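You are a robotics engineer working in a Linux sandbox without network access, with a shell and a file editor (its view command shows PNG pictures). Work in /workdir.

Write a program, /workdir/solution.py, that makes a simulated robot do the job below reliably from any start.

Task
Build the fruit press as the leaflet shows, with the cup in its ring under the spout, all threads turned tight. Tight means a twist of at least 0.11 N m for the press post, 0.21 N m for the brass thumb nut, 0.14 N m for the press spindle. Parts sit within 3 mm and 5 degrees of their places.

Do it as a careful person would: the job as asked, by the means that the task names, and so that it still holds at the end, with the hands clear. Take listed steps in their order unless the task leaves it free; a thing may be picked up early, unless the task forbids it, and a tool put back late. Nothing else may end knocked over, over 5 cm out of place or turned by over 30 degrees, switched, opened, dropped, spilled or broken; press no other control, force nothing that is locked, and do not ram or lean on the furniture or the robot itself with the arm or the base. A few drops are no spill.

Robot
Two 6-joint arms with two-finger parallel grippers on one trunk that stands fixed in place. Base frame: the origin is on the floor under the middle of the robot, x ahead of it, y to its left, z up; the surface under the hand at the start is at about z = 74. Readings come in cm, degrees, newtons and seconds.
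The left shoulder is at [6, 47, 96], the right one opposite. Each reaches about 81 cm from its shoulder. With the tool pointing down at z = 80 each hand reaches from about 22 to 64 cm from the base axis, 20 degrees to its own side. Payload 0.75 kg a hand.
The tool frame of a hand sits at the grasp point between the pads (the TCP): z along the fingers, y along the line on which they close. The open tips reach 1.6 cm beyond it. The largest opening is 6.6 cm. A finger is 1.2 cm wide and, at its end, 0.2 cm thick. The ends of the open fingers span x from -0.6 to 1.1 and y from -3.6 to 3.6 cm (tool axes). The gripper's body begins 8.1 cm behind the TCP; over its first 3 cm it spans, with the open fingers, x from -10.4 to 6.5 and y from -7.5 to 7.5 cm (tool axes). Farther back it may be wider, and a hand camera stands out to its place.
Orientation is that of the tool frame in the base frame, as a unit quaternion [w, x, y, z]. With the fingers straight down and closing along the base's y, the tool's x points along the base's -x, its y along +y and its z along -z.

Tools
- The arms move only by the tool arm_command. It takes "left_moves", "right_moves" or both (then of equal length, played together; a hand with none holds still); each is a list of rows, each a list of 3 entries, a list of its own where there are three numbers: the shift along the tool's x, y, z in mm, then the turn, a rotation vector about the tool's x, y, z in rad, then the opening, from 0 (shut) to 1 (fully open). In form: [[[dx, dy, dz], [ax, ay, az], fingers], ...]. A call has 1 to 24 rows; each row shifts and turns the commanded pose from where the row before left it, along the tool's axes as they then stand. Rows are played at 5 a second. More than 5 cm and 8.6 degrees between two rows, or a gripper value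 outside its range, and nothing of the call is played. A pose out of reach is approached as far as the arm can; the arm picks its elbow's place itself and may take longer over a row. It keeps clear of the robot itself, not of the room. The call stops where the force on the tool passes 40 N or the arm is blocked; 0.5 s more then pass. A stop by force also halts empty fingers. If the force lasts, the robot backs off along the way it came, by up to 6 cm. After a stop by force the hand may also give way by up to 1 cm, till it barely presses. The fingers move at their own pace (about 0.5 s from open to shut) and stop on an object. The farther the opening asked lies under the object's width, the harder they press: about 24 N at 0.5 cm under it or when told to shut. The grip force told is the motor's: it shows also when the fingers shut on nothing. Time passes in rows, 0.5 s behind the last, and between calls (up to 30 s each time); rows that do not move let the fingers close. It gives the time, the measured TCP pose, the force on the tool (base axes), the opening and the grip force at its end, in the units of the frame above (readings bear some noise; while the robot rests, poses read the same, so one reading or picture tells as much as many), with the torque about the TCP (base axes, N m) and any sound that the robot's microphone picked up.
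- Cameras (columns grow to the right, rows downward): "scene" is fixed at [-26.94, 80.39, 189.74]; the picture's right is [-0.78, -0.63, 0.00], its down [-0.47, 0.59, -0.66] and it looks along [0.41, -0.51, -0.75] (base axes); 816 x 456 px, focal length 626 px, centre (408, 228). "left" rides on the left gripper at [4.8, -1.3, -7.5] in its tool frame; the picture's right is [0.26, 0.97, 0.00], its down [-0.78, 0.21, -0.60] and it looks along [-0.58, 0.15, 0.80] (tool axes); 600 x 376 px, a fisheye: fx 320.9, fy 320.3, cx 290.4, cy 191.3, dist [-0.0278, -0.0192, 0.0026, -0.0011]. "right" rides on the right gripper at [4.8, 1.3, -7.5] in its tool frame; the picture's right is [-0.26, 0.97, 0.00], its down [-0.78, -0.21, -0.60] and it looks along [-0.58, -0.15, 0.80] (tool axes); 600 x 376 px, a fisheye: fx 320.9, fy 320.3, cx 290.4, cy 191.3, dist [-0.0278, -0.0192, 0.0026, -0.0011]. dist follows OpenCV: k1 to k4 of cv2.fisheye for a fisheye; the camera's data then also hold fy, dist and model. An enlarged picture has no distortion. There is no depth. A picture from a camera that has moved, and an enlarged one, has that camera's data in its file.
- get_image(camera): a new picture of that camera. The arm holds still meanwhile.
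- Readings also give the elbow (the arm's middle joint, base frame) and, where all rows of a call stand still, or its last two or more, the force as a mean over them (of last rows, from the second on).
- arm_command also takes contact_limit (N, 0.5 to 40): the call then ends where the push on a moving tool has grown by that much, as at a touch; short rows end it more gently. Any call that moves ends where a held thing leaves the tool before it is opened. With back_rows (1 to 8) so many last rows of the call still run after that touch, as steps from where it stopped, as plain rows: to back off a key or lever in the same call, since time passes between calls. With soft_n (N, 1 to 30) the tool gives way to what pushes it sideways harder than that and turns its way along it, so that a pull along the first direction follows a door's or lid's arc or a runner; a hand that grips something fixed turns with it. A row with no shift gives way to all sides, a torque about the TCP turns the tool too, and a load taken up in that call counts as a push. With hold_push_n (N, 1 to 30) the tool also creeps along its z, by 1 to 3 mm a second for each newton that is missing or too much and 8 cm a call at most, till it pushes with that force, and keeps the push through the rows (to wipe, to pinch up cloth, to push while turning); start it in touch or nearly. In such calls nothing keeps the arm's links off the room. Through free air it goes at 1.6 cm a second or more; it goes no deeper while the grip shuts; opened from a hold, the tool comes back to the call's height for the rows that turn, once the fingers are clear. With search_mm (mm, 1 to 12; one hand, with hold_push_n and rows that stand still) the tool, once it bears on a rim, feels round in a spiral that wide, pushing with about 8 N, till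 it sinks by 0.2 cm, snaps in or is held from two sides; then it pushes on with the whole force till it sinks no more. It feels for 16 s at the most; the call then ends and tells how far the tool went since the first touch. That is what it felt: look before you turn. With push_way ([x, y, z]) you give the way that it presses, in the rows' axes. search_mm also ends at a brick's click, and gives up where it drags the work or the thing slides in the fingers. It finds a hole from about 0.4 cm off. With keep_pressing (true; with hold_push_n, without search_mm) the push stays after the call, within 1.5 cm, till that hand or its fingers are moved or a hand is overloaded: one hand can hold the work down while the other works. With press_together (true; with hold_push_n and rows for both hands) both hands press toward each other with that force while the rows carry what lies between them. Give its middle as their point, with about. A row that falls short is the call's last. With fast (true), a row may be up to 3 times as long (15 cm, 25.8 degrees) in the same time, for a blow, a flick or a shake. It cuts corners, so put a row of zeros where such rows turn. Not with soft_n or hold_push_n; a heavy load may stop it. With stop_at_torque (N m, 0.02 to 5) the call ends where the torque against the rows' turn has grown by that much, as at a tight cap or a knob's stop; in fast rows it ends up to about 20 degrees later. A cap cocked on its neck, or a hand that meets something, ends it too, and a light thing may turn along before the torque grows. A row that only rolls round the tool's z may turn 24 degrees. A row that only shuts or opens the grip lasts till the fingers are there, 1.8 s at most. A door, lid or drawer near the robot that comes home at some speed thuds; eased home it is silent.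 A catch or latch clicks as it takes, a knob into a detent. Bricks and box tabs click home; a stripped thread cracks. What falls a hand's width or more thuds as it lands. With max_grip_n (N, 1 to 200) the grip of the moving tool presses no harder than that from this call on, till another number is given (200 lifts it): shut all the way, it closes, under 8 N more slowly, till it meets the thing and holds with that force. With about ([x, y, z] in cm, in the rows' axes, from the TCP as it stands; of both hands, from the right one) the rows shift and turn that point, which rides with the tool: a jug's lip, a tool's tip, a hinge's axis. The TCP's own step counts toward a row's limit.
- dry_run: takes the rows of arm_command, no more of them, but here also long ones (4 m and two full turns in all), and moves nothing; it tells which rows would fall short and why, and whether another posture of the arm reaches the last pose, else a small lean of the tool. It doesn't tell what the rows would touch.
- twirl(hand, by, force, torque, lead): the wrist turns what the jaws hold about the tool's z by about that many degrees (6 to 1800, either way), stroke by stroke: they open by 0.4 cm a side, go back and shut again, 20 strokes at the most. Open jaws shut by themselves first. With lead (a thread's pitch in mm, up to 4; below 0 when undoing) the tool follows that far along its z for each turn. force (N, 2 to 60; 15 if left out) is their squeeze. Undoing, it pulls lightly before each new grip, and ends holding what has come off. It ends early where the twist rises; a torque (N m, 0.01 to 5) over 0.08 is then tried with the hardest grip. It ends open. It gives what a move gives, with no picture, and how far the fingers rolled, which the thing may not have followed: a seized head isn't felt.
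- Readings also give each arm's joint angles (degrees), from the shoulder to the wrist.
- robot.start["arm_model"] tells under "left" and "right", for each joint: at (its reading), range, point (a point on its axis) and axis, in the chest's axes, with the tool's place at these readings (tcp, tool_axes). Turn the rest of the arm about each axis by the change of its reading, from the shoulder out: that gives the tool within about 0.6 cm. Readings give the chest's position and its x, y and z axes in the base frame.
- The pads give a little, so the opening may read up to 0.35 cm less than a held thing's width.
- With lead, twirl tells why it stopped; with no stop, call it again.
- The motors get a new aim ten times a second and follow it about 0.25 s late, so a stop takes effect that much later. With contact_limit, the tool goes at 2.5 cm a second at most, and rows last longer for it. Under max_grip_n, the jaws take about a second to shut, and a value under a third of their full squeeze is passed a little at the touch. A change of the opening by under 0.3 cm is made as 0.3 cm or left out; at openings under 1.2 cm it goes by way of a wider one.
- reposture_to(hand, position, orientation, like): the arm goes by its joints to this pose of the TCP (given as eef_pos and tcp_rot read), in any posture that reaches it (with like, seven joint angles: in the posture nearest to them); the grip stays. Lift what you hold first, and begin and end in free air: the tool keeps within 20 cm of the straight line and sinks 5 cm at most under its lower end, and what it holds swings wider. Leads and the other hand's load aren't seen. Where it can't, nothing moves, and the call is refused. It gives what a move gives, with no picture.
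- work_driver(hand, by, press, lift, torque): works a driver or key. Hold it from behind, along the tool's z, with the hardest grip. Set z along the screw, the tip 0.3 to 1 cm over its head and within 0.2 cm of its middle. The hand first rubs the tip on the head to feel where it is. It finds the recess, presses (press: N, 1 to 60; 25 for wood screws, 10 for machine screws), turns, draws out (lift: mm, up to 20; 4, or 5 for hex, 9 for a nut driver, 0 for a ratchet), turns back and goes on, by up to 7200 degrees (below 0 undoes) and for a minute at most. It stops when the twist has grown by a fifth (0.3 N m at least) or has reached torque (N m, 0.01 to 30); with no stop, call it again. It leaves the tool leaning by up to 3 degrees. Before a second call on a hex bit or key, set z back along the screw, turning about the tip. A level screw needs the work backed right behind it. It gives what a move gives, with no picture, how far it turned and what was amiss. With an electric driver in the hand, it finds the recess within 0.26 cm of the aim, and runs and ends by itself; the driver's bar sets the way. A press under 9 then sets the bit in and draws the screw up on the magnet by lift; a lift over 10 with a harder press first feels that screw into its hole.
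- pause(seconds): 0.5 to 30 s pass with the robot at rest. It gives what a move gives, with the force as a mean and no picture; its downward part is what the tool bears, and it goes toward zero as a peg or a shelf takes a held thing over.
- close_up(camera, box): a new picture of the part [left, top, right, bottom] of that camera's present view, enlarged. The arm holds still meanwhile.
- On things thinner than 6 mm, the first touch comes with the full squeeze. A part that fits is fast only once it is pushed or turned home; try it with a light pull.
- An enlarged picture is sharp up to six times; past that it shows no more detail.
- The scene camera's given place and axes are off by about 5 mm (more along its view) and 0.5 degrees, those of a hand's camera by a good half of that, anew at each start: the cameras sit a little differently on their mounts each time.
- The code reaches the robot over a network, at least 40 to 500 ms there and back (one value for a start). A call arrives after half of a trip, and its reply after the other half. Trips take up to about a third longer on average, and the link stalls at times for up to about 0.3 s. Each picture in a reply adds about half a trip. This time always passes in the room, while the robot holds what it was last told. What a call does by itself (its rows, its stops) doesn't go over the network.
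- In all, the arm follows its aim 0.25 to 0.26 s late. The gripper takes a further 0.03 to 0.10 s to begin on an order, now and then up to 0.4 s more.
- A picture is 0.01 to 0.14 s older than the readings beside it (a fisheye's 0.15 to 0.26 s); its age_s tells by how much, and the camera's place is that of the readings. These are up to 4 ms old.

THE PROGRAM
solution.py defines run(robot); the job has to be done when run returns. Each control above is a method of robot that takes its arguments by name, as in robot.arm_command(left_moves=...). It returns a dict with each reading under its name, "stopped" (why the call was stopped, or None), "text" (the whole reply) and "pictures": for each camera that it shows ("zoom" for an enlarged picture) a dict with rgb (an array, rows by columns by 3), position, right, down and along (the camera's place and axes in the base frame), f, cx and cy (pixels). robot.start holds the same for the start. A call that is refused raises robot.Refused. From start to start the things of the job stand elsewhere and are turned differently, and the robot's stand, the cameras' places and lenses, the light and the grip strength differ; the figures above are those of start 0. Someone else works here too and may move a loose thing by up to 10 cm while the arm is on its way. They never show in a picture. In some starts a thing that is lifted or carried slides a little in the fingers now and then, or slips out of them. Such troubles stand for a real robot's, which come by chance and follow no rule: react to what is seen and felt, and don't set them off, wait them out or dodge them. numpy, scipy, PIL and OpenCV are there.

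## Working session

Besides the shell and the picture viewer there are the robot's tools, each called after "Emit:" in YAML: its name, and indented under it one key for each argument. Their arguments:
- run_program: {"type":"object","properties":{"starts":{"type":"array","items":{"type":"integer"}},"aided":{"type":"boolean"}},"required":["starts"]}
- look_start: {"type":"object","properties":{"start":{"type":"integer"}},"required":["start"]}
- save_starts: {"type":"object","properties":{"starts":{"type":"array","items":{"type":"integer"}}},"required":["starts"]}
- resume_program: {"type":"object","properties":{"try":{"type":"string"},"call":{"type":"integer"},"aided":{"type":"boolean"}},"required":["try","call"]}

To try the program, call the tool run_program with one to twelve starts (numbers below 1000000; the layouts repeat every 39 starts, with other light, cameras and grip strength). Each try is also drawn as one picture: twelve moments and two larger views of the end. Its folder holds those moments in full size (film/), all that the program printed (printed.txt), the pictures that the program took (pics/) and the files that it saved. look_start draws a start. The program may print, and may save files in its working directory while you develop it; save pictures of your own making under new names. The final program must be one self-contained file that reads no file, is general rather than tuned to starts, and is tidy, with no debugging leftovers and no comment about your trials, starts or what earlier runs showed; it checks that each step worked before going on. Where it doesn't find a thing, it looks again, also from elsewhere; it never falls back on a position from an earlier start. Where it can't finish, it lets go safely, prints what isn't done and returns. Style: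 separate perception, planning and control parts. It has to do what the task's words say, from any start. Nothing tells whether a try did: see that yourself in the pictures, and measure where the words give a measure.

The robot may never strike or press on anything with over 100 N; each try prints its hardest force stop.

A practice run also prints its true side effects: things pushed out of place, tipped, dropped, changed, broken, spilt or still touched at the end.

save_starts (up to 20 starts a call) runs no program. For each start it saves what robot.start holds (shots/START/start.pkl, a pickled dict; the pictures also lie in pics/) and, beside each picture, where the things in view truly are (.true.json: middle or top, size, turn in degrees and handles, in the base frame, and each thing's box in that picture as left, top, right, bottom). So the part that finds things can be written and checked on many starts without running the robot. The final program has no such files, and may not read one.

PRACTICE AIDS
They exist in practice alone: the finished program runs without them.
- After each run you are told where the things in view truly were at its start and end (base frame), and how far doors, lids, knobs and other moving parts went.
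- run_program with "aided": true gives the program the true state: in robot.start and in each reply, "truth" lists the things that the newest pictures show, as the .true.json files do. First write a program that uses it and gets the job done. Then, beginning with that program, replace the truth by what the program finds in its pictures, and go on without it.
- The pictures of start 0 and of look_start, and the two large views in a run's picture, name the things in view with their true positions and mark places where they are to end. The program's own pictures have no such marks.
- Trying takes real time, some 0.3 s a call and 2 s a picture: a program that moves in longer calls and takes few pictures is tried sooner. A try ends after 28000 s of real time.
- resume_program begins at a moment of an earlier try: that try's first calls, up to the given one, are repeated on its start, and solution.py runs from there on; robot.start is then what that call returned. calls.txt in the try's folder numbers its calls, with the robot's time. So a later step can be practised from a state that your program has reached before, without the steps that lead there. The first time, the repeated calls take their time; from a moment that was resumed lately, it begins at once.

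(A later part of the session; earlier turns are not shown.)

Emit:
run_program:
  starts: [23,34,14]
  aided: true

```text
start 23: the program crashed; ended at 115 s after 42 calls; force stops 0; side effects: none; picture: runs/013_start23/film.png
truly, at the start (base frame, cm): oak stave middle [53.6, 41.9, 79.7], turned -99.0 degrees; oak stave middle [53.0, 37.8, 79.7], turned -99.0 degrees; oak stave middle [52.3, 33.6, 79.7], turned -99.0 degrees; oak stave middle [51.6, 29.5, 79.7], turned -99.0 degrees; oak stave middle [50.9, 25.3, 79.7], turned -99.0 degrees; oak stave middle [59.2, 41.0, 79.7], turned -99.0 degrees; oak stave middle [58.5, 36.9, 79.7], turned -99.0 degrees; oak stave middle [57.8, 32.7, 79.7], turned -99.0 degrees; oak stave middle [57.1, 28.6, 79.7], turned -99.0 degrees; oak stave middle [56.5, 24.4, 79.7], turned -99.0 degrees; basket hoop middle [56.4, -28.4, 74.8], turned -36.0 degrees; pressing ram middle [37.7, 30.0, 79.6], turned -80.0 degrees; press yoke middle [30.6, -24.9, 75.0], turned -89.0 degrees; enamel juice cup middle [36.4, 42.1, 75.7], turned -166.0 degrees; press post middle [38.3, -14.4, 83.7], turned -88.0 degrees; brass thumb nut middle [38.5, -19.3, 77.5], turned -88.0 degrees
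truly, at the end (base frame, cm): oak stave middle [53.6, 41.9, 79.7], turned -99.0 degrees; oak stave middle [53.0, 37.8, 79.7], turned -99.0 degrees; oak stave middle [52.3, 33.6, 79.7], turned -99.0 degrees; oak stave middle [51.6, 29.5, 79.7], turned -99.0 degrees; oak stave middle [50.9, 25.3, 79.7], turned -99.0 degrees; oak stave middle [59.2, 41.0, 79.7], turned -99.0 degrees; oak stave middle [58.5, 36.9, 79.7], turned -99.0 degrees; oak stave middle [57.8, 32.7, 79.7], turned -99.0 degrees; oak stave middle [57.1, 28.6, 79.7], turned -99.0 degrees; oak stave middle [56.5, 24.4, 79.7], turned -99.0 degrees; basket hoop middle [56.4, -28.4, 74.8], turned -36.0 degrees; pressing ram middle [37.7, 30.0, 79.6], turned -80.0 degrees; press yoke middle [30.6, -24.9, 75.0], turned -89.0 degrees; enamel juice cup middle [36.4, 42.1, 75.7], turned -166.0 degrees; press post middle [38.3, -14.4, 83.7], turned -88.0 degrees; brass thumb nut middle [38.5, -19.3, 77.5], turned -88.0 degrees
Traceback (most recent call last):
  File "solution.py", line 1443, in run
    robot=NOTE['robot']=Logged(robot); job=Job(robot); job.wake(); job.survey(); save_state(job,'survey'); W=job.world
                                                                   ~~~~~~~~~~^^
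  File "solution.py", line 1363, in survey
    self.calibrate(arm)
    ~~~~~~~~~~~~~~^^^^^
  File "solution.py", line 1345, in calibrate
    raise Stuck(f"the {hand} camera does not find the press")
<run_path>.Stuck: the left camera does not find the press

start 34: the program crashed; ended at 198 s after 65 calls; force stops 1, the hardest at 45 N; side effects: fp post is still touched; picture: runs/013_start34/film.png
truly, at the start (base frame, cm): oak stave middle [39.5, 52.5, 79.7], turned -92.0 degrees; oak stave middle [39.4, 48.3, 79.7], turned -92.0 degrees; oak stave middle [39.3, 44.1, 79.7], turned -92.0 degrees; oak stave middle [39.2, 39.9, 79.7], turned -92.0 degrees; oak stave middle [39.1, 35.7, 79.7], turned -92.0 degrees; oak stave middle [45.1, 52.3, 79.7], turned -92.0 degrees; oak stave middle [45.0, 48.1, 79.7], turned -92.0 degrees; oak stave middle [44.9, 43.9, 79.7], turned -92.0 degrees; oak stave middle [44.8, 39.7, 79.7], turned -92.0 degrees; oak stave middle [44.7, 35.5, 79.7], turned -92.0 degrees; basket hoop middle [51.4, -10.1, 74.8], turned 174.0 degrees; pressing ram middle [27.9, 40.1, 79.6], turned -108.0 degrees; press yoke middle [24.8, -15.2, 75.0], turned -84.0 degrees; enamel juice cup middle [39.2, 63.2, 75.7], turned 60.0 degrees; press post middle [33.4, -6.0, 83.7], turned -91.0 degrees; brass thumb nut middle [33.4, -10.9, 77.5], turned -91.0 degrees
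truly, at the end (base frame, cm): oak stave middle [39.5, 52.5, 79.7], turned -92.0 degrees; oak stave middle [39.4, 48.3, 79.7], turned -92.0 degrees; oak stave middle [39.3, 44.1, 79.7], turned -92.0 degrees; oak stave middle [39.2, 39.9, 79.7], turned -92.0 degrees; oak stave middle [39.1, 35.7, 79.7], turned -92.0 degrees; oak stave middle [45.1, 52.3, 79.7], turned -92.0 degrees; oak stave middle [45.0, 48.1, 79.7], turned -92.0 degrees; oak stave middle [44.9, 43.9, 79.7], turned -92.0 degrees; oak stave middle [44.8, 39.7, 79.7], turned -92.0 degrees; oak stave middle [44.7, 35.5, 79.7], turned -92.0 degrees; basket hoop middle [51.4, -10.1, 74.8], turned 174.0 degrees; pressing ram middle [27.9, 40.1, 79.6], turned -108.0 degrees; press yoke middle [24.8, -15.2, 75.0], turned -84.0 degrees; enamel juice cup middle [39.2, 63.2, 75.7], turned 60.0 degrees; press post middle [33.9, -6.0, 83.8], turned -90.0 degrees; brass thumb nut middle [33.7, -11.0, 77.6], turned -90.0 degrees
   STOP 65 stopped in row 17 (right hand): the force on the tool passed its limit at 45 N (the readings are from after the stop); the commanded pose is now the measured one
Traceback (most recent call last):
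  File "solution.py", line 1453, in run
    job.go(a,Q[k]); pic=job.eyes.photograph(hand,pts,0.03); LOG.append(dict(name=p.name,pose=p.pose,camera=pic.camera,covered=pic.covered,hiders=W.part_solids([p,*W.contents(p)]),data=robot.last['pictures']['zoom']))
    ~~~~~~^^^^^^^^
  File "solution.py", line 1310, in go
    raise Stuck(f"the {arm.hand} arm was stopped on its way")
<run_path>.Stuck: the right arm was stopped on its way

start 14: the program crashed; ended at 256 s after 101 calls; force stops 1, the hardest at 44 N; side effects: fp post is still touched; picture: runs/013_start14/film.png
truly, at the start (base frame, cm): oak stave middle [60.4, 40.8, 79.7], turned -92.0 degrees; oak stave middle [60.2, 36.6, 79.7], turned -92.0 degrees; oak stave middle [60.0, 32.4, 79.7], turned -92.0 degrees; oak stave middle [59.9, 28.2, 79.7], turned -92.0 degrees; oak stave middle [59.7, 24.0, 79.7], turned -92.0 degrees; oak stave middle [66.0, 40.6, 79.7], turned -92.0 degrees; oak stave middle [65.8, 36.4, 79.7], turned -92.0 degrees; oak stave middle [65.6, 32.2, 79.7], turned -92.0 degrees; oak stave middle [65.5, 28.0, 79.7], turned -92.0 degrees; oak stave middle [65.3, 23.8, 79.7], turned -92.0 degrees; basket hoop middle [67.2, -31.6, 74.8], turned 1.0 degrees; pressing ram middle [54.8, 54.3, 79.6], turned 178.0 degrees; press yoke middle [40.4, -24.5, 75.0], turned 87.0 degrees; enamel juice cup middle [46.6, 43.8, 75.7], turned -125.0 degrees; press post middle [51.7, -13.9, 83.7], turned -92.0 degrees; brass thumb nut middle [51.5, -18.8, 77.5], turned -92.0 degrees
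truly, at the end (base frame, cm): oak stave middle [60.4, 40.8, 79.7], turned -92.0 degrees; oak stave middle [60.2, 36.6, 79.7], turned -92.0 degrees; oak stave middle [60.0, 32.4, 79.7], turned -92.0 degrees; oak stave middle [59.9, 28.2, 79.7], turned -92.0 degrees; oak stave middle [59.7, 24.0, 79.7], turned -92.0 degrees; oak stave middle [66.0, 40.6, 79.7], turned -92.0 degrees; oak stave middle [65.8, 36.4, 79.7], turned -92.0 degrees; oak stave middle [65.6, 32.2, 79.7], turned -92.0 degrees; oak stave middle [65.5, 28.0, 79.7], turned -92.0 degrees; oak stave middle [65.3, 23.8, 79.7], turned -92.0 degrees; basket hoop middle [67.2, -31.6, 74.8], turned 1.0 degrees; pressing ram middle [54.8, 54.3, 79.6], turned 178.0 degrees; press yoke middle [40.4, -24.5, 75.0], turned 87.0 degrees; enamel juice cup middle [46.6, 43.8, 75.7], turned -125.0 degrees; press post middle [49.9, -19.5, 83.8], turned -93.0 degrees; brass thumb nut middle [49.2, -24.9, 77.5], turned -101.0 degrees
   STOP 101 stopped in row 18 (right hand): the force on the tool passed its limit at 44 N (the readings are from after the stop); the commanded pose is now the measured one
Traceback (most recent call last):
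  File "solution.py", line 1453, in run
    job.go(a,Q[k]); pic=job.eyes.photograph(hand,pts,0.03); LOG.append(dict(name=p.name,pose=p.pose,camera=pic.camera,covered=pic.covered,hiders=W.part_solids([p,*W.contents(p)]),data=robot.last['pictures']['zoom']))
    ~~~~~~^^^^^^^^
  File "solution.py", line 1310, in go
    raise Stuck(f"the {arm.hand} arm was stopped on its way")
<run_path>.Stuck: the right arm was stopped on its way
```

```bash
cd /workdir; for d in runs/013*; do echo $d; grep -h search $d/notes.txt; grep -h press $d/notes.txt | awk '{printf "%s ",$5}'; echo; done
```

```text
runs/013_start14
[67] search stave rack support=0.63 at=[63.36 31.77 73.9 ] yaw=87.17 lean=0.15
[67] search post rack support=0.32 at=[60.28 30.65 74.04] yaw=87.74 lean=0.16
[67] search hoop support=0.50 at=[ 67.25 -32.2   73.93] yaw=-0.55 lean=0.13
[67] search ram support=0.55 at=[55.46 53.89 73.87] yaw=-0.00 lean=0.41
[67] search yoke support=0.53 at=[ 40.45 -25.    73.88] yaw=86.93 lean=0.08
[67] search cup support=0.46 at=[47.52 43.46 73.96] yaw=-0.00 lean=0.04
[67] search leaflet support=0.27 at=[39.22 -2.56 73.95] yaw=-1.91 lean=0.18
[67] search spindle support=0.52 at=[ 55.91 -19.73  74.36] yaw=158.27 lean=82.20
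support=0.84 support=0.83 support=0.83 support=0.87 support=0.81 support=0.87 support=0.87 support=0.40 support=0.84 support=0.82 support=0.87 support=0.86 support=0.88 support=0.88 support=0.87 
runs/013_start23
support=0.46 support=0.80 support=0.85 support=0.56 support=0.27 support=0.52 support=0.23 support=0.52 support=0.24 support=0.54 support=0.27 support=0.51 support=0.27 support=0.53 
runs/013_start34
[62] search stave rack support=0.54 at=[42.84 43.52 73.93] yaw=87.80 lean=0.27
[62] search post rack support=0.34 at=[45.97 44.56 74.2 ] yaw=87.77 lean=0.23
[62] search hoop support=0.44 at=[ 51.33 -10.83  73.92] yaw=173.21 lean=0.31
[62] search ram support=0.44 at=[28.52 39.87 74.09] yaw=-0.00 lean=0.19
[62] search yoke support=0.67 at=[ 24.67 -15.42  73.93] yaw=94.92 lean=0.12
[62] search cup support=0.49 at=[40.34 62.63 73.93] yaw=0.00 lean=0.06
[62] search leaflet support=0.77 at=[ 66.91 -15.43  74.01] yaw=-8.13 lean=0.16
[62] search spindle support=0.48 at=[ 44.49 -29.17  75.37] yaw=22.52 lean=87.57
support=0.84 support=0.83 support=0.86 support=0.91 support=0.89 support=0.89 support=0.90 support=0.85 support=0.81 support=0.83 support=0.85 support=0.91 support=0.87 support=0.86 
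```

```bash
cd /workdir && wc -l src/*.py dev/*.py && cat src/a_geometry.py
```

```text
   179 src/a_geometry.py
    95 src/b_robot.py
   271 src/c_parts.py
   263 src/d_vision.py
   193 src/e_scene.py
   130 src/f_planning.py
   153 src/g_control.py
    89 src/h_job.py
    11 dev/e1.py
    29 dev/e2.py
    15 dev/e3.py
    37 dev/e4.py
    55 dev/e5.py
    26 dev/e6.py
    23 dev/e7.py
    14 dev/e8.py
    68 dev/harness.py
    68 dev/k0.py
    19 dev/lib.py
   109 dev/m0.py
    38 dev/m_base.py
    69 dev/m_parts.py
     8 dev/t1.py
    10 dev/t10.py
     3 dev/t11.py
    25 dev/t2.py
     7 dev/t3.py
    21 dev/t4.py
    13 dev/t5.py
    13 dev/t6.py
    14 dev/t7.py
    23 dev/t8.py
    15 dev/t9.py
  2106 total
"""Builds the fruit press of the leaflet with two soft, roughly calibrated arms.

Lengths are in cm and joint angles in degrees. A pose is a 4 x 4 matrix; a twist is a shift and a rotation vector.
"""
import functools
import itertools
import math
from collections import namedtuple

import cv2
import numpy as np

# ======================================================================================================================
# Geometry
# ======================================================================================================================

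inv = np.linalg.inv
norm = np.linalg.norm
UP = np.array([0.0, 0.0, 1.0])


def pose(place=(0, 0, 0), axes=None):
    """A pose, or a stack of poses, from places and rotation matrices."""
    place, axes = np.asarray(place, float), np.eye(3) if axes is None else axes
    result = np.zeros(np.broadcast_shapes(place.shape[:-1], axes.shape[:-2]) + (4, 4))
    result[..., :3, :3], result[..., :3, 3], result[..., 3, 3] = axes, place, 1
    return result


def shift(x=0.0, y=0.0, z=0.0):
    return pose(np.stack(np.broadcast_arrays(x, y, z), -1))


def turn(axis, degrees):
    """A turn, or a stack of turns, about the x, y or z axis."""
    angle = np.radians(degrees)
    i, j = {"x": (1, 2), "y": (2, 0), "z": (0, 1)}[axis]
    result = np.zeros(np.shape(angle) + (4, 4)) + np.eye(4)
    result[..., i, i] = result[..., j, j] = np.cos(angle)
    result[..., j, i] = np.sin(angle)
    result[..., i, j] = -result[..., j, i]
    return result


def standing(x, y, z, yaw=0.0):
    return shift(x, y, z) @ turn("z", yaw)


def from_twist(twist):
    return pose(twist[:3], cv2.Rodrigues(np.array(twist[3:], float))[0])


def to_twist(frame):
    axes = frame[..., :3, :3]
    sine = (axes[..., [2, 0, 1], [1, 2, 0]] - axes[..., [1, 2, 0], [2, 0, 1]]) / 2
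    length = norm(sine, axis=-1, keepdims=True)
    angle = np.arctan2(length, (np.trace(axes, axis1=-2, axis2=-1)[..., None] - 1) / 2)
    return np.concatenate([frame[..., :3, 3], sine * angle / np.maximum(length, 1e-12)], -1)


def adjoint(frame):
    """The matrix that carries a small twist out of a frame into its parent."""
    axes = frame[:3, :3]
    return np.block([[axes, np.cross(frame[:3, 3], axes.T).T], [np.zeros((3, 3)), axes]])


def spread(shifts, degrees):
    """The covariance of a twist, from its standard deviations along and about the axes."""
    return np.diag(np.r_[np.ones(3) * shifts, np.radians(np.ones(3) * degrees)] ** 2)


def moved(frame, points):
    return np.asarray(points, float) @ np.swapaxes(frame[..., :3, :3], -1, -2) + (
        frame[..., None, :3, 3] if np.ndim(points) > 1 else frame[..., :3, 3])


def quaternion_of(frame):
    vector = cv2.Rodrigues(frame[:3, :3].copy())[0].ravel()
    return [math.cos(norm(vector) / 2), *(vector / norm(vector) * math.sin(norm(vector) / 2)).tolist()]


def grid(*ranges):
    """All combinations of some values, one flat array for each."""
    return [values.ravel() for values in np.meshgrid(*ranges, indexing="ij")]


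def squared_up(axes):
    left, _, right = np.linalg.svd(axes)
    return left @ right


def yaw_of(frame):
    return math.degrees(math.atan2(frame[1, 0], frame[0, 0]))


def lean_of(frame):
    return math.degrees(math.acos(min(1.0, frame[2, 2])))


def wrapped(degrees, period=360):
    return (degrees + period / 2) % period - period / 2


def gap_between(first, second):
    """How far two poses are apart, in cm and in degrees."""
    twist = to_twist(inv(first) @ second)
    return norm(twist[..., :3], axis=-1), np.degrees(norm(twist[..., 3:], axis=-1))


def between(first, second, shares):
    twist = to_twist(inv(first) @ second)
    return np.array([first @ from_twist(twist * share) for share in shares])


class Solids:
    """A set of blocks and tubes. An item is (pose of the middle, half sizes, bore); a block's bore is below zero."""

    def __init__(self, items):
        self.inward = inv(np.array([item[0] for item in items]).reshape(-1, 4, 4))
        self.half = np.array([item[1] for item in items], float).reshape(-1, 1, 3)
        self.bore = np.array([item[2] for item in items], float).reshape(-1, 1)

    def _distances(self, points, chosen):
        local, half, bore = moved(self.inward[chosen], points), self.half[chosen], self.bore[chosen]
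        over = np.abs(local) - half
        radius = np.hypot(local[..., 0], local[..., 1])
        wall = np.maximum(radius - half[..., 0], np.where(bore > 0, bore - radius, -np.inf))
        x, y, z = np.where(bore < 0, over[..., 0], wall), np.where(bore < 0, over[..., 1], wall.clip(None, 0)), over[..., 2]
        outside = np.sqrt(x.clip(0) ** 2 + y.clip(0) ** 2 + z.clip(0) ** 2)
        return outside + np.maximum(np.maximum(x, z), np.where(bore < 0, y, x)).clip(None, 0)

    def clearance(self, centres, radii, enough):
        """For each set of balls, their least distance to the solids, up to the distance that is enough."""
        result = np.full(len(centres), float(enough))
        middles = centres.mean(1)
        extent = (norm(centres - middles[:, None], axis=2) + radii).max(1)
        near = self._distances(middles, slice(None)) < extent + enough
        for k in np.flatnonzero(near.any(1)):
            sets = np.flatnonzero(near[k])
            distances = self._distances(centres[sets].reshape(-1, 3), [k]).reshape(len(sets), -1)
            result[sets] = np.minimum(result[sets], (distances - radii).min(1))
        return result

    def hide(self, eye, points, skin=0.03):
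        """Which points cannot be seen from the eye."""
        start = moved(self.inward, [eye])
        ray = moved(self.inward, points) - start + 1e-9
        half = self.half - skin
        ends = (-half - start) / ray, (half - start) / ray
        enter, leave = np.minimum(*ends).max(2).clip(0), np.maximum(*ends).min(2).clip(None, 1)
        square = (ray[..., :2] ** 2).sum(2)
        nearest = -(ray[..., :2] * start[..., :2]).sum(2) / square
        miss = ((start[..., :2] + nearest[..., None] * ray[..., :2]) ** 2).sum(2)
        outer = np.where(self.bore < 0, np.inf, np.sqrt((half[..., 0] ** 2 - miss).clip(0) / square))
        inner = np.where(self.bore > 0, np.sqrt(((self.bore + skin) ** 2 - miss).clip(0) / square), 0)
        enter, leave = np.maximum(enter, nearest - outer), np.minimum(leave, nearest + outer)
        return ((enter < np.minimum(leave, nearest - inner)) | (np.maximum(enter, nearest + inner) < leave)).any(0)


def block(x, y, z, frame=np.eye(4)):
    """A solid block over three ranges."""
    ranges = np.sort(np.array([x, y, z], float))
    return frame @ pose(ranges.mean(1)), np.ptp(ranges, axis=1) / 2, -1.0


def tube(radius, z, bore=0.0, frame=np.eye(4)):
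    return frame @ shift(z=np.mean(z)), np.array([radius, radius, np.ptp(z) / 2]), bore


def corners_of(item):
    middle, half, bore = item
    around = np.sqrt(2 if bore < 0 else 1.17) * np.exp(1j * np.pi / 4 * np.arange(1, 9, 2 if bore < 0 else 1))
    return moved(middle, [half * [at.real, at.imag, z] for at in around for z in (-1, 1)])


def placed(frame, items):
    return [(frame @ middle, half, bore) for middle, half, bore in items]
```

```bash
cd /workdir && cat src/b_robot.py src/c_parts.py
```

```text
# ======================================================================================================================
# The robot's build
# ======================================================================================================================

SIDES = {"left": 1, "right": -1}
UPPER_ARM, ELBOW_BEND, FOREARM, HAND_LENGTH = 30.594, 11.31, 30.0, 19.97
JOINT_RANGE = np.array([[-170, -95, 24, -168, 10, -170], [170, 62, 168, 168, 121, 170]], float)
FULL_OPENING, FINGER_TIP = 6.6, 1.6


def shoulder_of(hand):
    return np.array([6.0, 47.0 * SIDES[hand], 96.0])


def arm_frames(hand, joints):
    """The poses of elbow, wrist and tool for joint angles, which may be stacked."""
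    side, q = SIDES[hand], np.moveaxis(joints, -1, 0)
    elbow = pose(shoulder_of(hand)) @ turn("z", -side * q[0]) @ turn("y", q[1] + ELBOW_BEND) @ shift(z=UPPER_ARM)
    wrist = elbow @ turn("y", q[2] - ELBOW_BEND) @ shift(z=FOREARM)
    return elbow, wrist, wrist @ turn("z", -side * q[3]) @ turn("y", q[4]) @ standing(0, 0, HAND_LENGTH, -side * q[5])


def tool_of(hand, joints):
    return arm_frames(hand, joints)[2]


def joints_for(hand, tool):
    """Joint angles for tool poses, elbow up and wrist bent down; NaN where the arm is too short."""
    side = SIDES[hand]
    x, y, z = np.moveaxis(tool[..., :3, 3] - HAND_LENGTH * tool[..., :3, 2] - shoulder_of(hand), -1, 0)
    cosine = (x * x + y * y + z * z - UPPER_ARM ** 2 - FOREARM ** 2) / (2 * UPPER_ARM * FOREARM)
    bend = np.arccos(np.where(np.abs(cosine) <= 1, cosine, np.nan))
    rise = np.arctan2(np.hypot(x, y), z) - np.arctan2(FOREARM * np.sin(bend), UPPER_ARM + FOREARM * np.cos(bend))
    swing = np.arctan2(y, x)
    rest = turn("y", -np.degrees(rise + bend)) @ turn("z", -np.degrees(swing)) @ tool
    joints = [-side * swing, rise, bend, -side * np.arctan2(rest[..., 1, 2], rest[..., 0, 2]),
              np.arccos(rest[..., 2, 2].clip(-1, 1)), -side * np.arctan2(rest[..., 2, 1], -rest[..., 2, 0])]
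    return np.degrees(np.stack(joints, -1)) + [0, -ELBOW_BEND, ELBOW_BEND, 0, 0, 0]


def joint_room(joints):
    """How many degrees the joint that is nearest to an end of its range has left."""
    return np.nan_to_num(np.minimum(joints - JOINT_RANGE[0], JOINT_RANGE[1] - joints), nan=-99).min(-1)


def jacobian(hand, joints):
    """The tool's twist, in its own axes, for a degree of each joint."""
    return to_twist(inv(tool_of(hand, joints)) @ tool_of(hand, joints + 0.01 * np.eye(6))).T / 0.01


def pointing(place, bearing=0.0, tilt=0.0, roll=0.0):
    """A tool pose: fingers down, swung out by tilt toward the bearing, then rolled about themselves."""
    return pose(place) @ turn("z", bearing) @ turn("y", 180 - np.asarray(tilt)) @ turn("z", roll)


def finger_section(z):
    """A finger's range across (x) and outward from half the opening (y) at a place along it."""
    along = [-7.5, -5.6, -4.4, FINGER_TIP]
    return [np.interp(z, along, ends) for ends in
            ([-1.9, -2.5, -2.6, -0.25], [1.9, 2.6, 2.6, 0.85], [0.6, 0.6, 0.5, 0.0], [2.5, 2.5, 2.45, 0.2])]


def finger_corners(opening, sign, stations):
    sections = [(z, finger_section(z)) for z in stations]
    return np.array([(x, sign * (opening / 2 + y), z) for z, ends in sections for x in ends[:2] for y in ends[2:]])


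def finger_balls(opening):
    """Balls (x, y, z, radius) that fill both fingers."""
    balls = []
    for z in (1.5, 1.1, 0.5, -0.2, -1.1, -2.2, -3.4, -4.7, -6.3):
        left, right, inner, outer = finger_section(z)
        radius = (outer - inner) / 2 + 0.02
        balls += [(x, sign * (opening + inner + outer) / 2, z, radius)
                  for x in np.linspace(left + 0.8 * radius, right - 0.8 * radius, 3) for sign in (1, -1)]
    return np.array(balls)


def body_balls(hand):
    """Balls that fill the gripper's rail, its camera, the bracket opposite and the wrist."""
    rail = [(x, y, -8.8, 1.55) for x in (-0.8, 0.8) for y in np.linspace(-6.4, 6.4, 8)]
    camera = [(5.4, -1.3 * SIDES[hand], -8.4, 1.3), (3.2, -1.3 * SIDES[hand], -8.8, 0.8)]
    bracket = [(-8.4, -0.9, -11.6, 2.3), (-8.4, 0.9, -11.6, 2.3), (-5.0, 0, -12.3, 1.6), (-2.8, 0, -9.8, 1.5)]
    return np.array(rail + camera + bracket + [(-0.8, 0, -11.8, 3.0), (0, 0, -15, 3.7), (0, 0, -19.5, 3.6)])


def arm_solids(hand, joints):
    """Coarse solids round one arm."""
    elbow, wrist, tool = arm_frames(hand, joints)
    return [tube(5.0, (-UPPER_ARM, 3), frame=elbow), tube(3.6, (-FOREARM, 3), frame=wrist),
            tube(3.8, (-HAND_LENGTH - 2, -9), frame=tool), block((-10.4, -2), (-2.3, 2.3), (-13.7, -9.3), tool),
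            block((-2.7, 2.7), (-7.6, 7.6), (-10, -4), tool), block((2, 6.5), (-2.4, 2.4), (-9.5, -7.2), tool),
            block((-2.0, 2.0), (-5.5, 5.5), (-4, FINGER_TIP), tool)]


# ======================================================================================================================
# The parts, each in a frame at the middle of its underside
# ======================================================================================================================

TABLE, WALL_TOP = 74.0, 115.5


def rectangle(x, y):
    return np.array([(x[0], y[0]), (x[1], y[0]), (x[1], y[1]), (x[0], y[1])], float)


def polygon(apothem, count):
    angles = np.arange(count) * 2 * np.pi / count
    return np.c_[np.cos(angles), np.sin(angles)] * apothem / np.cos(np.pi / count)


def both(half):
    return -half, half


class Shape:
    """What a part looks like: points on its edges, round sides, spots of colour and the solids that fill it.

    An edge's sign tells that it is brighter on its left (1) or right (-1); a key edge is level and easy to see."""

    def __init__(self, spacing, period=360):
        self.spacing, self.period = spacing, period
        self.edges, self.rounds, self.spots, self.solids = np.zeros((0, 8)), [], [], []

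    def _add(self, points, ways, sign, key, frame):
        rows = np.c_[moved(frame, points), ways @ frame[:3, :3].T, np.tile([sign, key], (len(points), 1))]
        self.edges = np.vstack([self.edges, rows])

    def line(self, start, end, sign=0, key=False, frame=np.eye(4)):
        way = np.subtract(end, start)
        count = max(2, round(norm(way) / self.spacing))
        shares = (np.arange(count)[:, None] + 1) / (count + 1)
        self._add(start + way * shares, np.tile(way / norm(way), (count, 1)), sign, key, frame)

    def loop(self, corners, z, sign=0, key=False, frame=np.eye(4)):
        for start, end in zip(corners, np.roll(corners, -1, 0)):
            self.line((*start, z), (*end, z), sign, key, frame)

    def circle(self, radius, z, sign=0, key=False, frame=np.eye(4), span=180):
        count = max(10, round(radius * np.radians(2 * span) / self.spacing))
        angles = np.radians(span) * ((2 * np.arange(count) + 1) / count - 1)
        cos, sin = np.cos(angles), np.sin(angles)
        self._add(np.c_[radius * cos, radius * sin, 0 * cos + z], np.c_[-sin, cos, 0 * cos], sign, key, frame)

    def box(self, x, y, z, key=False, frame=np.eye(4)):
        self.solids.append(block(x, y, z, frame))
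        self.loop(rectangle(x, y), z[0], frame=frame)
        self.loop(rectangle(x, y), z[1], key=key, frame=frame)
        for corner in rectangle(x, y):
            self.line((*corner, z[0]), (*corner, z[1]), frame=frame)

    def side(self, radius, z, bore=0.0, frame=np.eye(4)):
        self.solids.append(tube(radius, z, bore, frame))
        self.rounds.append((frame, radius, np.linspace(*z, max(2, round(np.ptp(z) / self.spacing)) + 2)[1:-1]))

    def rod(self, radius, z, bore=0.0, key=False, frame=np.eye(4)):
        self.side(radius, z, bore, frame)
        self.circle(radius, z[0], frame=frame)
        self.circle(radius, z[1], key=key, frame=frame)
        if bore:
            self.circle(bore, z[1], key=key, frame=frame)

    def paint(self, colour, corners, z):
        self.spots += [(colour, np.array([*corner, z])) for corner in corners]

    def joined(self, others):
        """This shape together with others, each given with its pose."""
        whole = Shape(self.spacing, self.period)
        for shape, frame in [(self, np.eye(4)), *others]:
            rows = np.c_[moved(frame, shape.edges[:, :3]), shape.edges[:, 3:6] @ frame[:3, :3].T, shape.edges[:, 6:]]
            whole.edges = np.vstack([whole.edges, rows])
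            whole.rounds += [(frame @ inner, radius, heights) for inner, radius, heights in shape.rounds]
            whole.spots += [(colour, moved(frame, point)) for colour, point in shape.spots]
            whole.solids += placed(frame, shape.solids)
        return whole

    def outline(self, eye):
        """Points, directions and signs of all edges, with those that the round sides show to this eye."""
        rows = [self.edges[self.edges[:, 7] < 2, :7]]
        for frame, radius, heights in self.rounds:
            x, y, _ = moved(inv(frame), eye)
            for sign in (1, -1) if math.hypot(x, y) > radius else ():
                angle = math.atan2(y, x) + sign * math.acos(radius / math.hypot(x, y))
                points = np.c_[np.tile([radius * math.cos(angle), radius * math.sin(angle)], (len(heights), 1)), heights]
                rows.append(np.c_[moved(frame, points), np.tile([*frame[:3, 2], 0], (len(heights), 1))])
        rows = np.vstack(rows)
        return rows[:, :3], rows[:, 3:6], rows[:, 6]


BOARD_TOP, TRAY_FLOOR, LUG_TOP, SLOT_TOP, STUD_TOP = 1.2, 5.65, 6.77, 7.49, 8.1
SLOT_RADIUS, STUD_SPAN, RING_PLACE = 5.9, 10.8, -12.2
SLOT_BEARINGS = (54, 18, -18, -54, -90), (-126, -162, 162, 126, 90)
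STAVE_HALF, STAVE_LENGTH = (0.5, 1.45), 9.8


def base_shape():
    shape = Shape(0.7)
    shape.circle(8.79, 6.99, key=True, span=165)
    shape.circle(8.38, 6.99, -1, span=165)
    shape.circle(8.79, 5.0, span=165)
    shape.loop(polygon(6.84, 10), SLOT_TOP, 1, key=True)
    shape.loop(polygon(5.05, 10), SLOT_TOP, -1, key=True)
    shape.loop(polygon(5.05, 10), TRAY_FLOOR, 1)
    for bearing in sum(SLOT_BEARINGS, ()):
        shape.loop(rectangle((5.364, 6.433), both(1.495)), SLOT_TOP, -1, frame=turn("z", bearing))
        shape.solids.append(block((5.05, 6.84), both(1.9), (TRAY_FLOOR, SLOT_TOP), turn("z", bearing)))
    shape.loop(rectangle((-15.84, 10.22), both(13.37)), BOARD_TOP, key=True)
    shape.circle(2.99, BOARD_TOP, -1, key=True, frame=shift(RING_PLACE))
    shape.circle(3.3, BOARD_TOP, 1, frame=shift(RING_PLACE))
    for side in (1, -1):
        for x in both(1.43):
            shape.line((x, side * 8.7, LUG_TOP), (x, side * 12.35, LUG_TOP), key=True)
            shape.line((x, side * 8.7, 5.17), (x, side * 12.35, 5.17))
        shape.line((-1.43, side * 12.35, LUG_TOP), (1.43, side * 12.35, LUG_TOP), key=True)
        shape.solids.append(block(both(1.43), (side * 8.4, side * 12.35), (5.17, LUG_TOP)))
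        shape.side(0.37, (LUG_TOP, STUD_TOP), frame=shift(y=side * STUD_SPAN))
        for y in (1.33, 0.97):
            shape.line((-8.7, side * y, 6.67), (-11.23, side * y, 6.67))
        for x in (-14.43, 9.06):
            shape.circle(0.41, BOARD_TOP + 0.1, frame=shift(x, side * 11.99))
        shape.paint("red", [(0, side * 9.5), (-10, side * 0.6)], LUG_TOP)
        shape.paint("wood", [(-14, side * 9), (-9, side * 11), (-14, side * 5), (7, side * 11)], BOARD_TOP)
    shape.solids += [tube(8.79, (5.0, 6.99), 8.38), tube(8.79, (5.0, TRAY_FLOOR)), tube(6.5, (BOARD_TOP, 5.0)),
                     block((-11.23, -8.6), both(1.33), (5.0, 6.67)), block((-15.84, 10.22), both(13.37), (0, BOARD_TOP))]
    shape.paint("red", [*polygon(7.4, 12), *polygon(3, 4)], SLOT_TOP)
    return shape


def stave_shape():
    shape, (x, y) = Shape(0.6, 180), STAVE_HALF
    shape.solids.append(block(both(x), both(y), (0.1, STAVE_LENGTH - 0.1)))
    for z in (0.15, STAVE_LENGTH - 0.15):
        shape.loop(rectangle(both(x), both(y)), z)
    shape.loop(rectangle(both(x - 0.15), both(y - 0.15)), STAVE_LENGTH, key=True)
    for corner in rectangle(both(x), both(y)):
        shape.line((*corner, 0.15), (*corner, STAVE_LENGTH - 0.15))
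    shape.paint("wood", [(0, 0)], STAVE_LENGTH)
    return shape


def stave_rack_shape():
    shape = Shape(0.7, 180)
    shape.box(both(10.76), both(5.3), (0, 2.58), key=True)
    shape.paint("wood", [(x, y) for x in (-10, -6.3, -2.1, 2.1, 6.3, 10) for y in (-4.5, 0, 4.5)], 2.58)
    return shape


def ram_shape():
    shape = Shape(0.5, 0)
    shape.rod(4.9, (0, 1.15), key=True)
    shape.side(1.2, (1.15, 10.86))
    shape.rod(1.3, (10.86, 11.2), key=True)
    shape.paint("wood", polygon(3.6, 8), 1.15)
    shape.paint("plain", polygon(0.4, 3), 11.2)
    return shape


def cup_shape():
    shape = Shape(0.4, 0)
    shape.rod(2.75, (0, 3.4), 2.5, key=True)
    shape.circle(2.75, 3.1)
    shape.paint("plain", polygon(1.5, 6), 3.4)
    return shape


def hoop_shape():
    shape = Shape(0.6, 180)
    shape.side(7.15, (0, 1.6), 6.6)
    shape.solids.append(tube(7.15, (1.3, 1.6), 5.4))
    shape.circle(7.15, 0)
    shape.circle(7.15, 1.6, key=True)
    shape.circle(5.4, 1.6, key=True)
    for side in (1, -1):
        shape.box(both(1.05), sorted((side * 7.1, side * 8.8)), (0, 1.6), key=True)
        shape.paint("dark", [(x, side * y) for x in both(0.5) for y in (7.6, 8.3)], 1.6)
    shape.paint("dark", polygon(6.1, 12), 1.6)
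    shape.paint("light", [*polygon(3, 4), *polygon(9, 6)], 1.6)
    return shape


def yoke_shape():
    shape = Shape(0.6, 180)
    shape.box(both(12.4), both(1.5), (0, 1.55), key=True)
    shape.rod(1.4, (1.55, 2.0), 0.8, key=True)
    for side in (1, -1):
        shape.circle(0.44, 1.55, -1, frame=shift(side * STUD_SPAN))
        shape.paint("red", [(side * x, y) for x in (3, 6, 9, 11.8) for y in both(0.8)], 1.55)
    return shape


def post_rack_shape():
    shape = Shape(0.6, 180)
    shape.box(both(12.5), both(2.3), (0, 2.8), key=True)
    shape.paint("wood", [(x, y) for x in (-11.7, -7.5, -2.2, 2.2, 7.5, 11.7) for y in both(1.3)], 2.8)
    return shape


def post_shape():
    shape = Shape(0.5, 0)
    shape.rod(0.9, (0, 11.3))
    shape.side(0.38, (11.3, 13.7))
    shape.circle(0.33, 13.8)
    return shape


def nut_shape():
    shape = Shape(0.35, 0)
    shape.rod(1.5, (0, 1.5), 0.4, key=True)
    shape.paint("wood", polygon(0.9, 3), 1.5)
    return shape


LYING = shift(-5, 0, 0.7) @ turn("y", 87) @ turn("z", 90)


def spindle_shape():
    shape = Shape(0.4, 180)
    shape.side(0.7, (0, 7.0))
    shape.circle(0.65, 0)
    shape.rod(1.1, (7.0, 9.0))
    for side in (1, -1):
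        shape.rod(0.45, (1.1, 4.0), frame=shift(z=8.0) @ turn("y", side * 90))
    return shape


def lying_spindle_shape():
    shape = Shape(0.4).joined([(spindle_shape(), LYING)])
    for side in (1, -1):
        shape.edges = np.vstack([shape.edges, *(np.r_[moved(LYING, point), LYING[:3, :3] @ way, 0, 2][None] for point, way in
                                                [((side * 0.7, 0, z), UP) for z in np.arange(0.4, 7, 0.5)]
                                                + [((x * side, 0, z), (1, 0, 0)) for x in np.arange(1.5, 4, 0.4) for z in (7.55, 8.45)]
                                                + [((side * 1.1, 0, z), UP) for z in (7.3, 8.7)])])
    shape.spots += [("dark", moved(LYING, (x, 0, z))) for x in both(0.4) for z in (7.6, 8.4)]
    shape.spots += [("plain", moved(LYING, point)) for point in ((0, 0, 1), (0, 0, 4), (3, 0, 8), (-3, 0, 8))]
    return shape


def leaflet_shape():
    shape, lean = Shape(1.5), turn("y", 30)
    shape.solids += [block((0, 0.3), both(21), (0, 29.7), lean), block((6, 17), both(21), (0, 10))]
    for z in (0, 29.7):
        shape.line((0, -21, z), (0, 21, z), key=True, frame=lean)
    for y in both(21):
        shape.line((0, y, 0), (0, y, 29.7), frame=lean)
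    for z in (0.8, 28.9):
        shape.spots += [("paper", moved(lean, (0, y, z))) for y in (-20.3, -15, -10, -5, 0, 20.3)]
    shape.spots += [("paper", moved(lean, (0, y, 15))) for y in both(20.4)]
    return shape


def room_solids(press):
    """The bench, the robot's own platform and the low walls that stand to the left of the press and behind it."""
    x, y = press[:2, 3]
    return [block((-50, 200), both(200), (0, TABLE)), block((-30, 19.5), both(63), (0, 83.5)),
            block((-100, 200), (y + 65.5, y + 78), (0, WALL_TOP)), block((x + 53, x + 66), both(200), (0, WALL_TOP))]


BASE, STAVE, STAVE_RACK, RAM, CUP = base_shape(), stave_shape(), stave_rack_shape(), ram_shape(), cup_shape()
HOOP, YOKE, POST_RACK, POST, NUT = hoop_shape(), yoke_shape(), post_rack_shape(), post_shape(), nut_shape()
SPINDLE, LYING_SPINDLE, LEAFLET = spindle_shape(), lying_spindle_shape(), leaflet_shape()
SPINDLE_SEAT = shift(z=0.8)
STAVE_SEATS = [shift(4.2 * i, 2.8 * j, 0.8) for j in (1, -1) for i in range(-2, 3)]
POST_SEATS = [shift(9.7 * side, 0, 2.8) for side in (1, -1)]
NUT_SEATS = [shift(4.85 * side, 0, 2.8) for side in (1, -1)]
```

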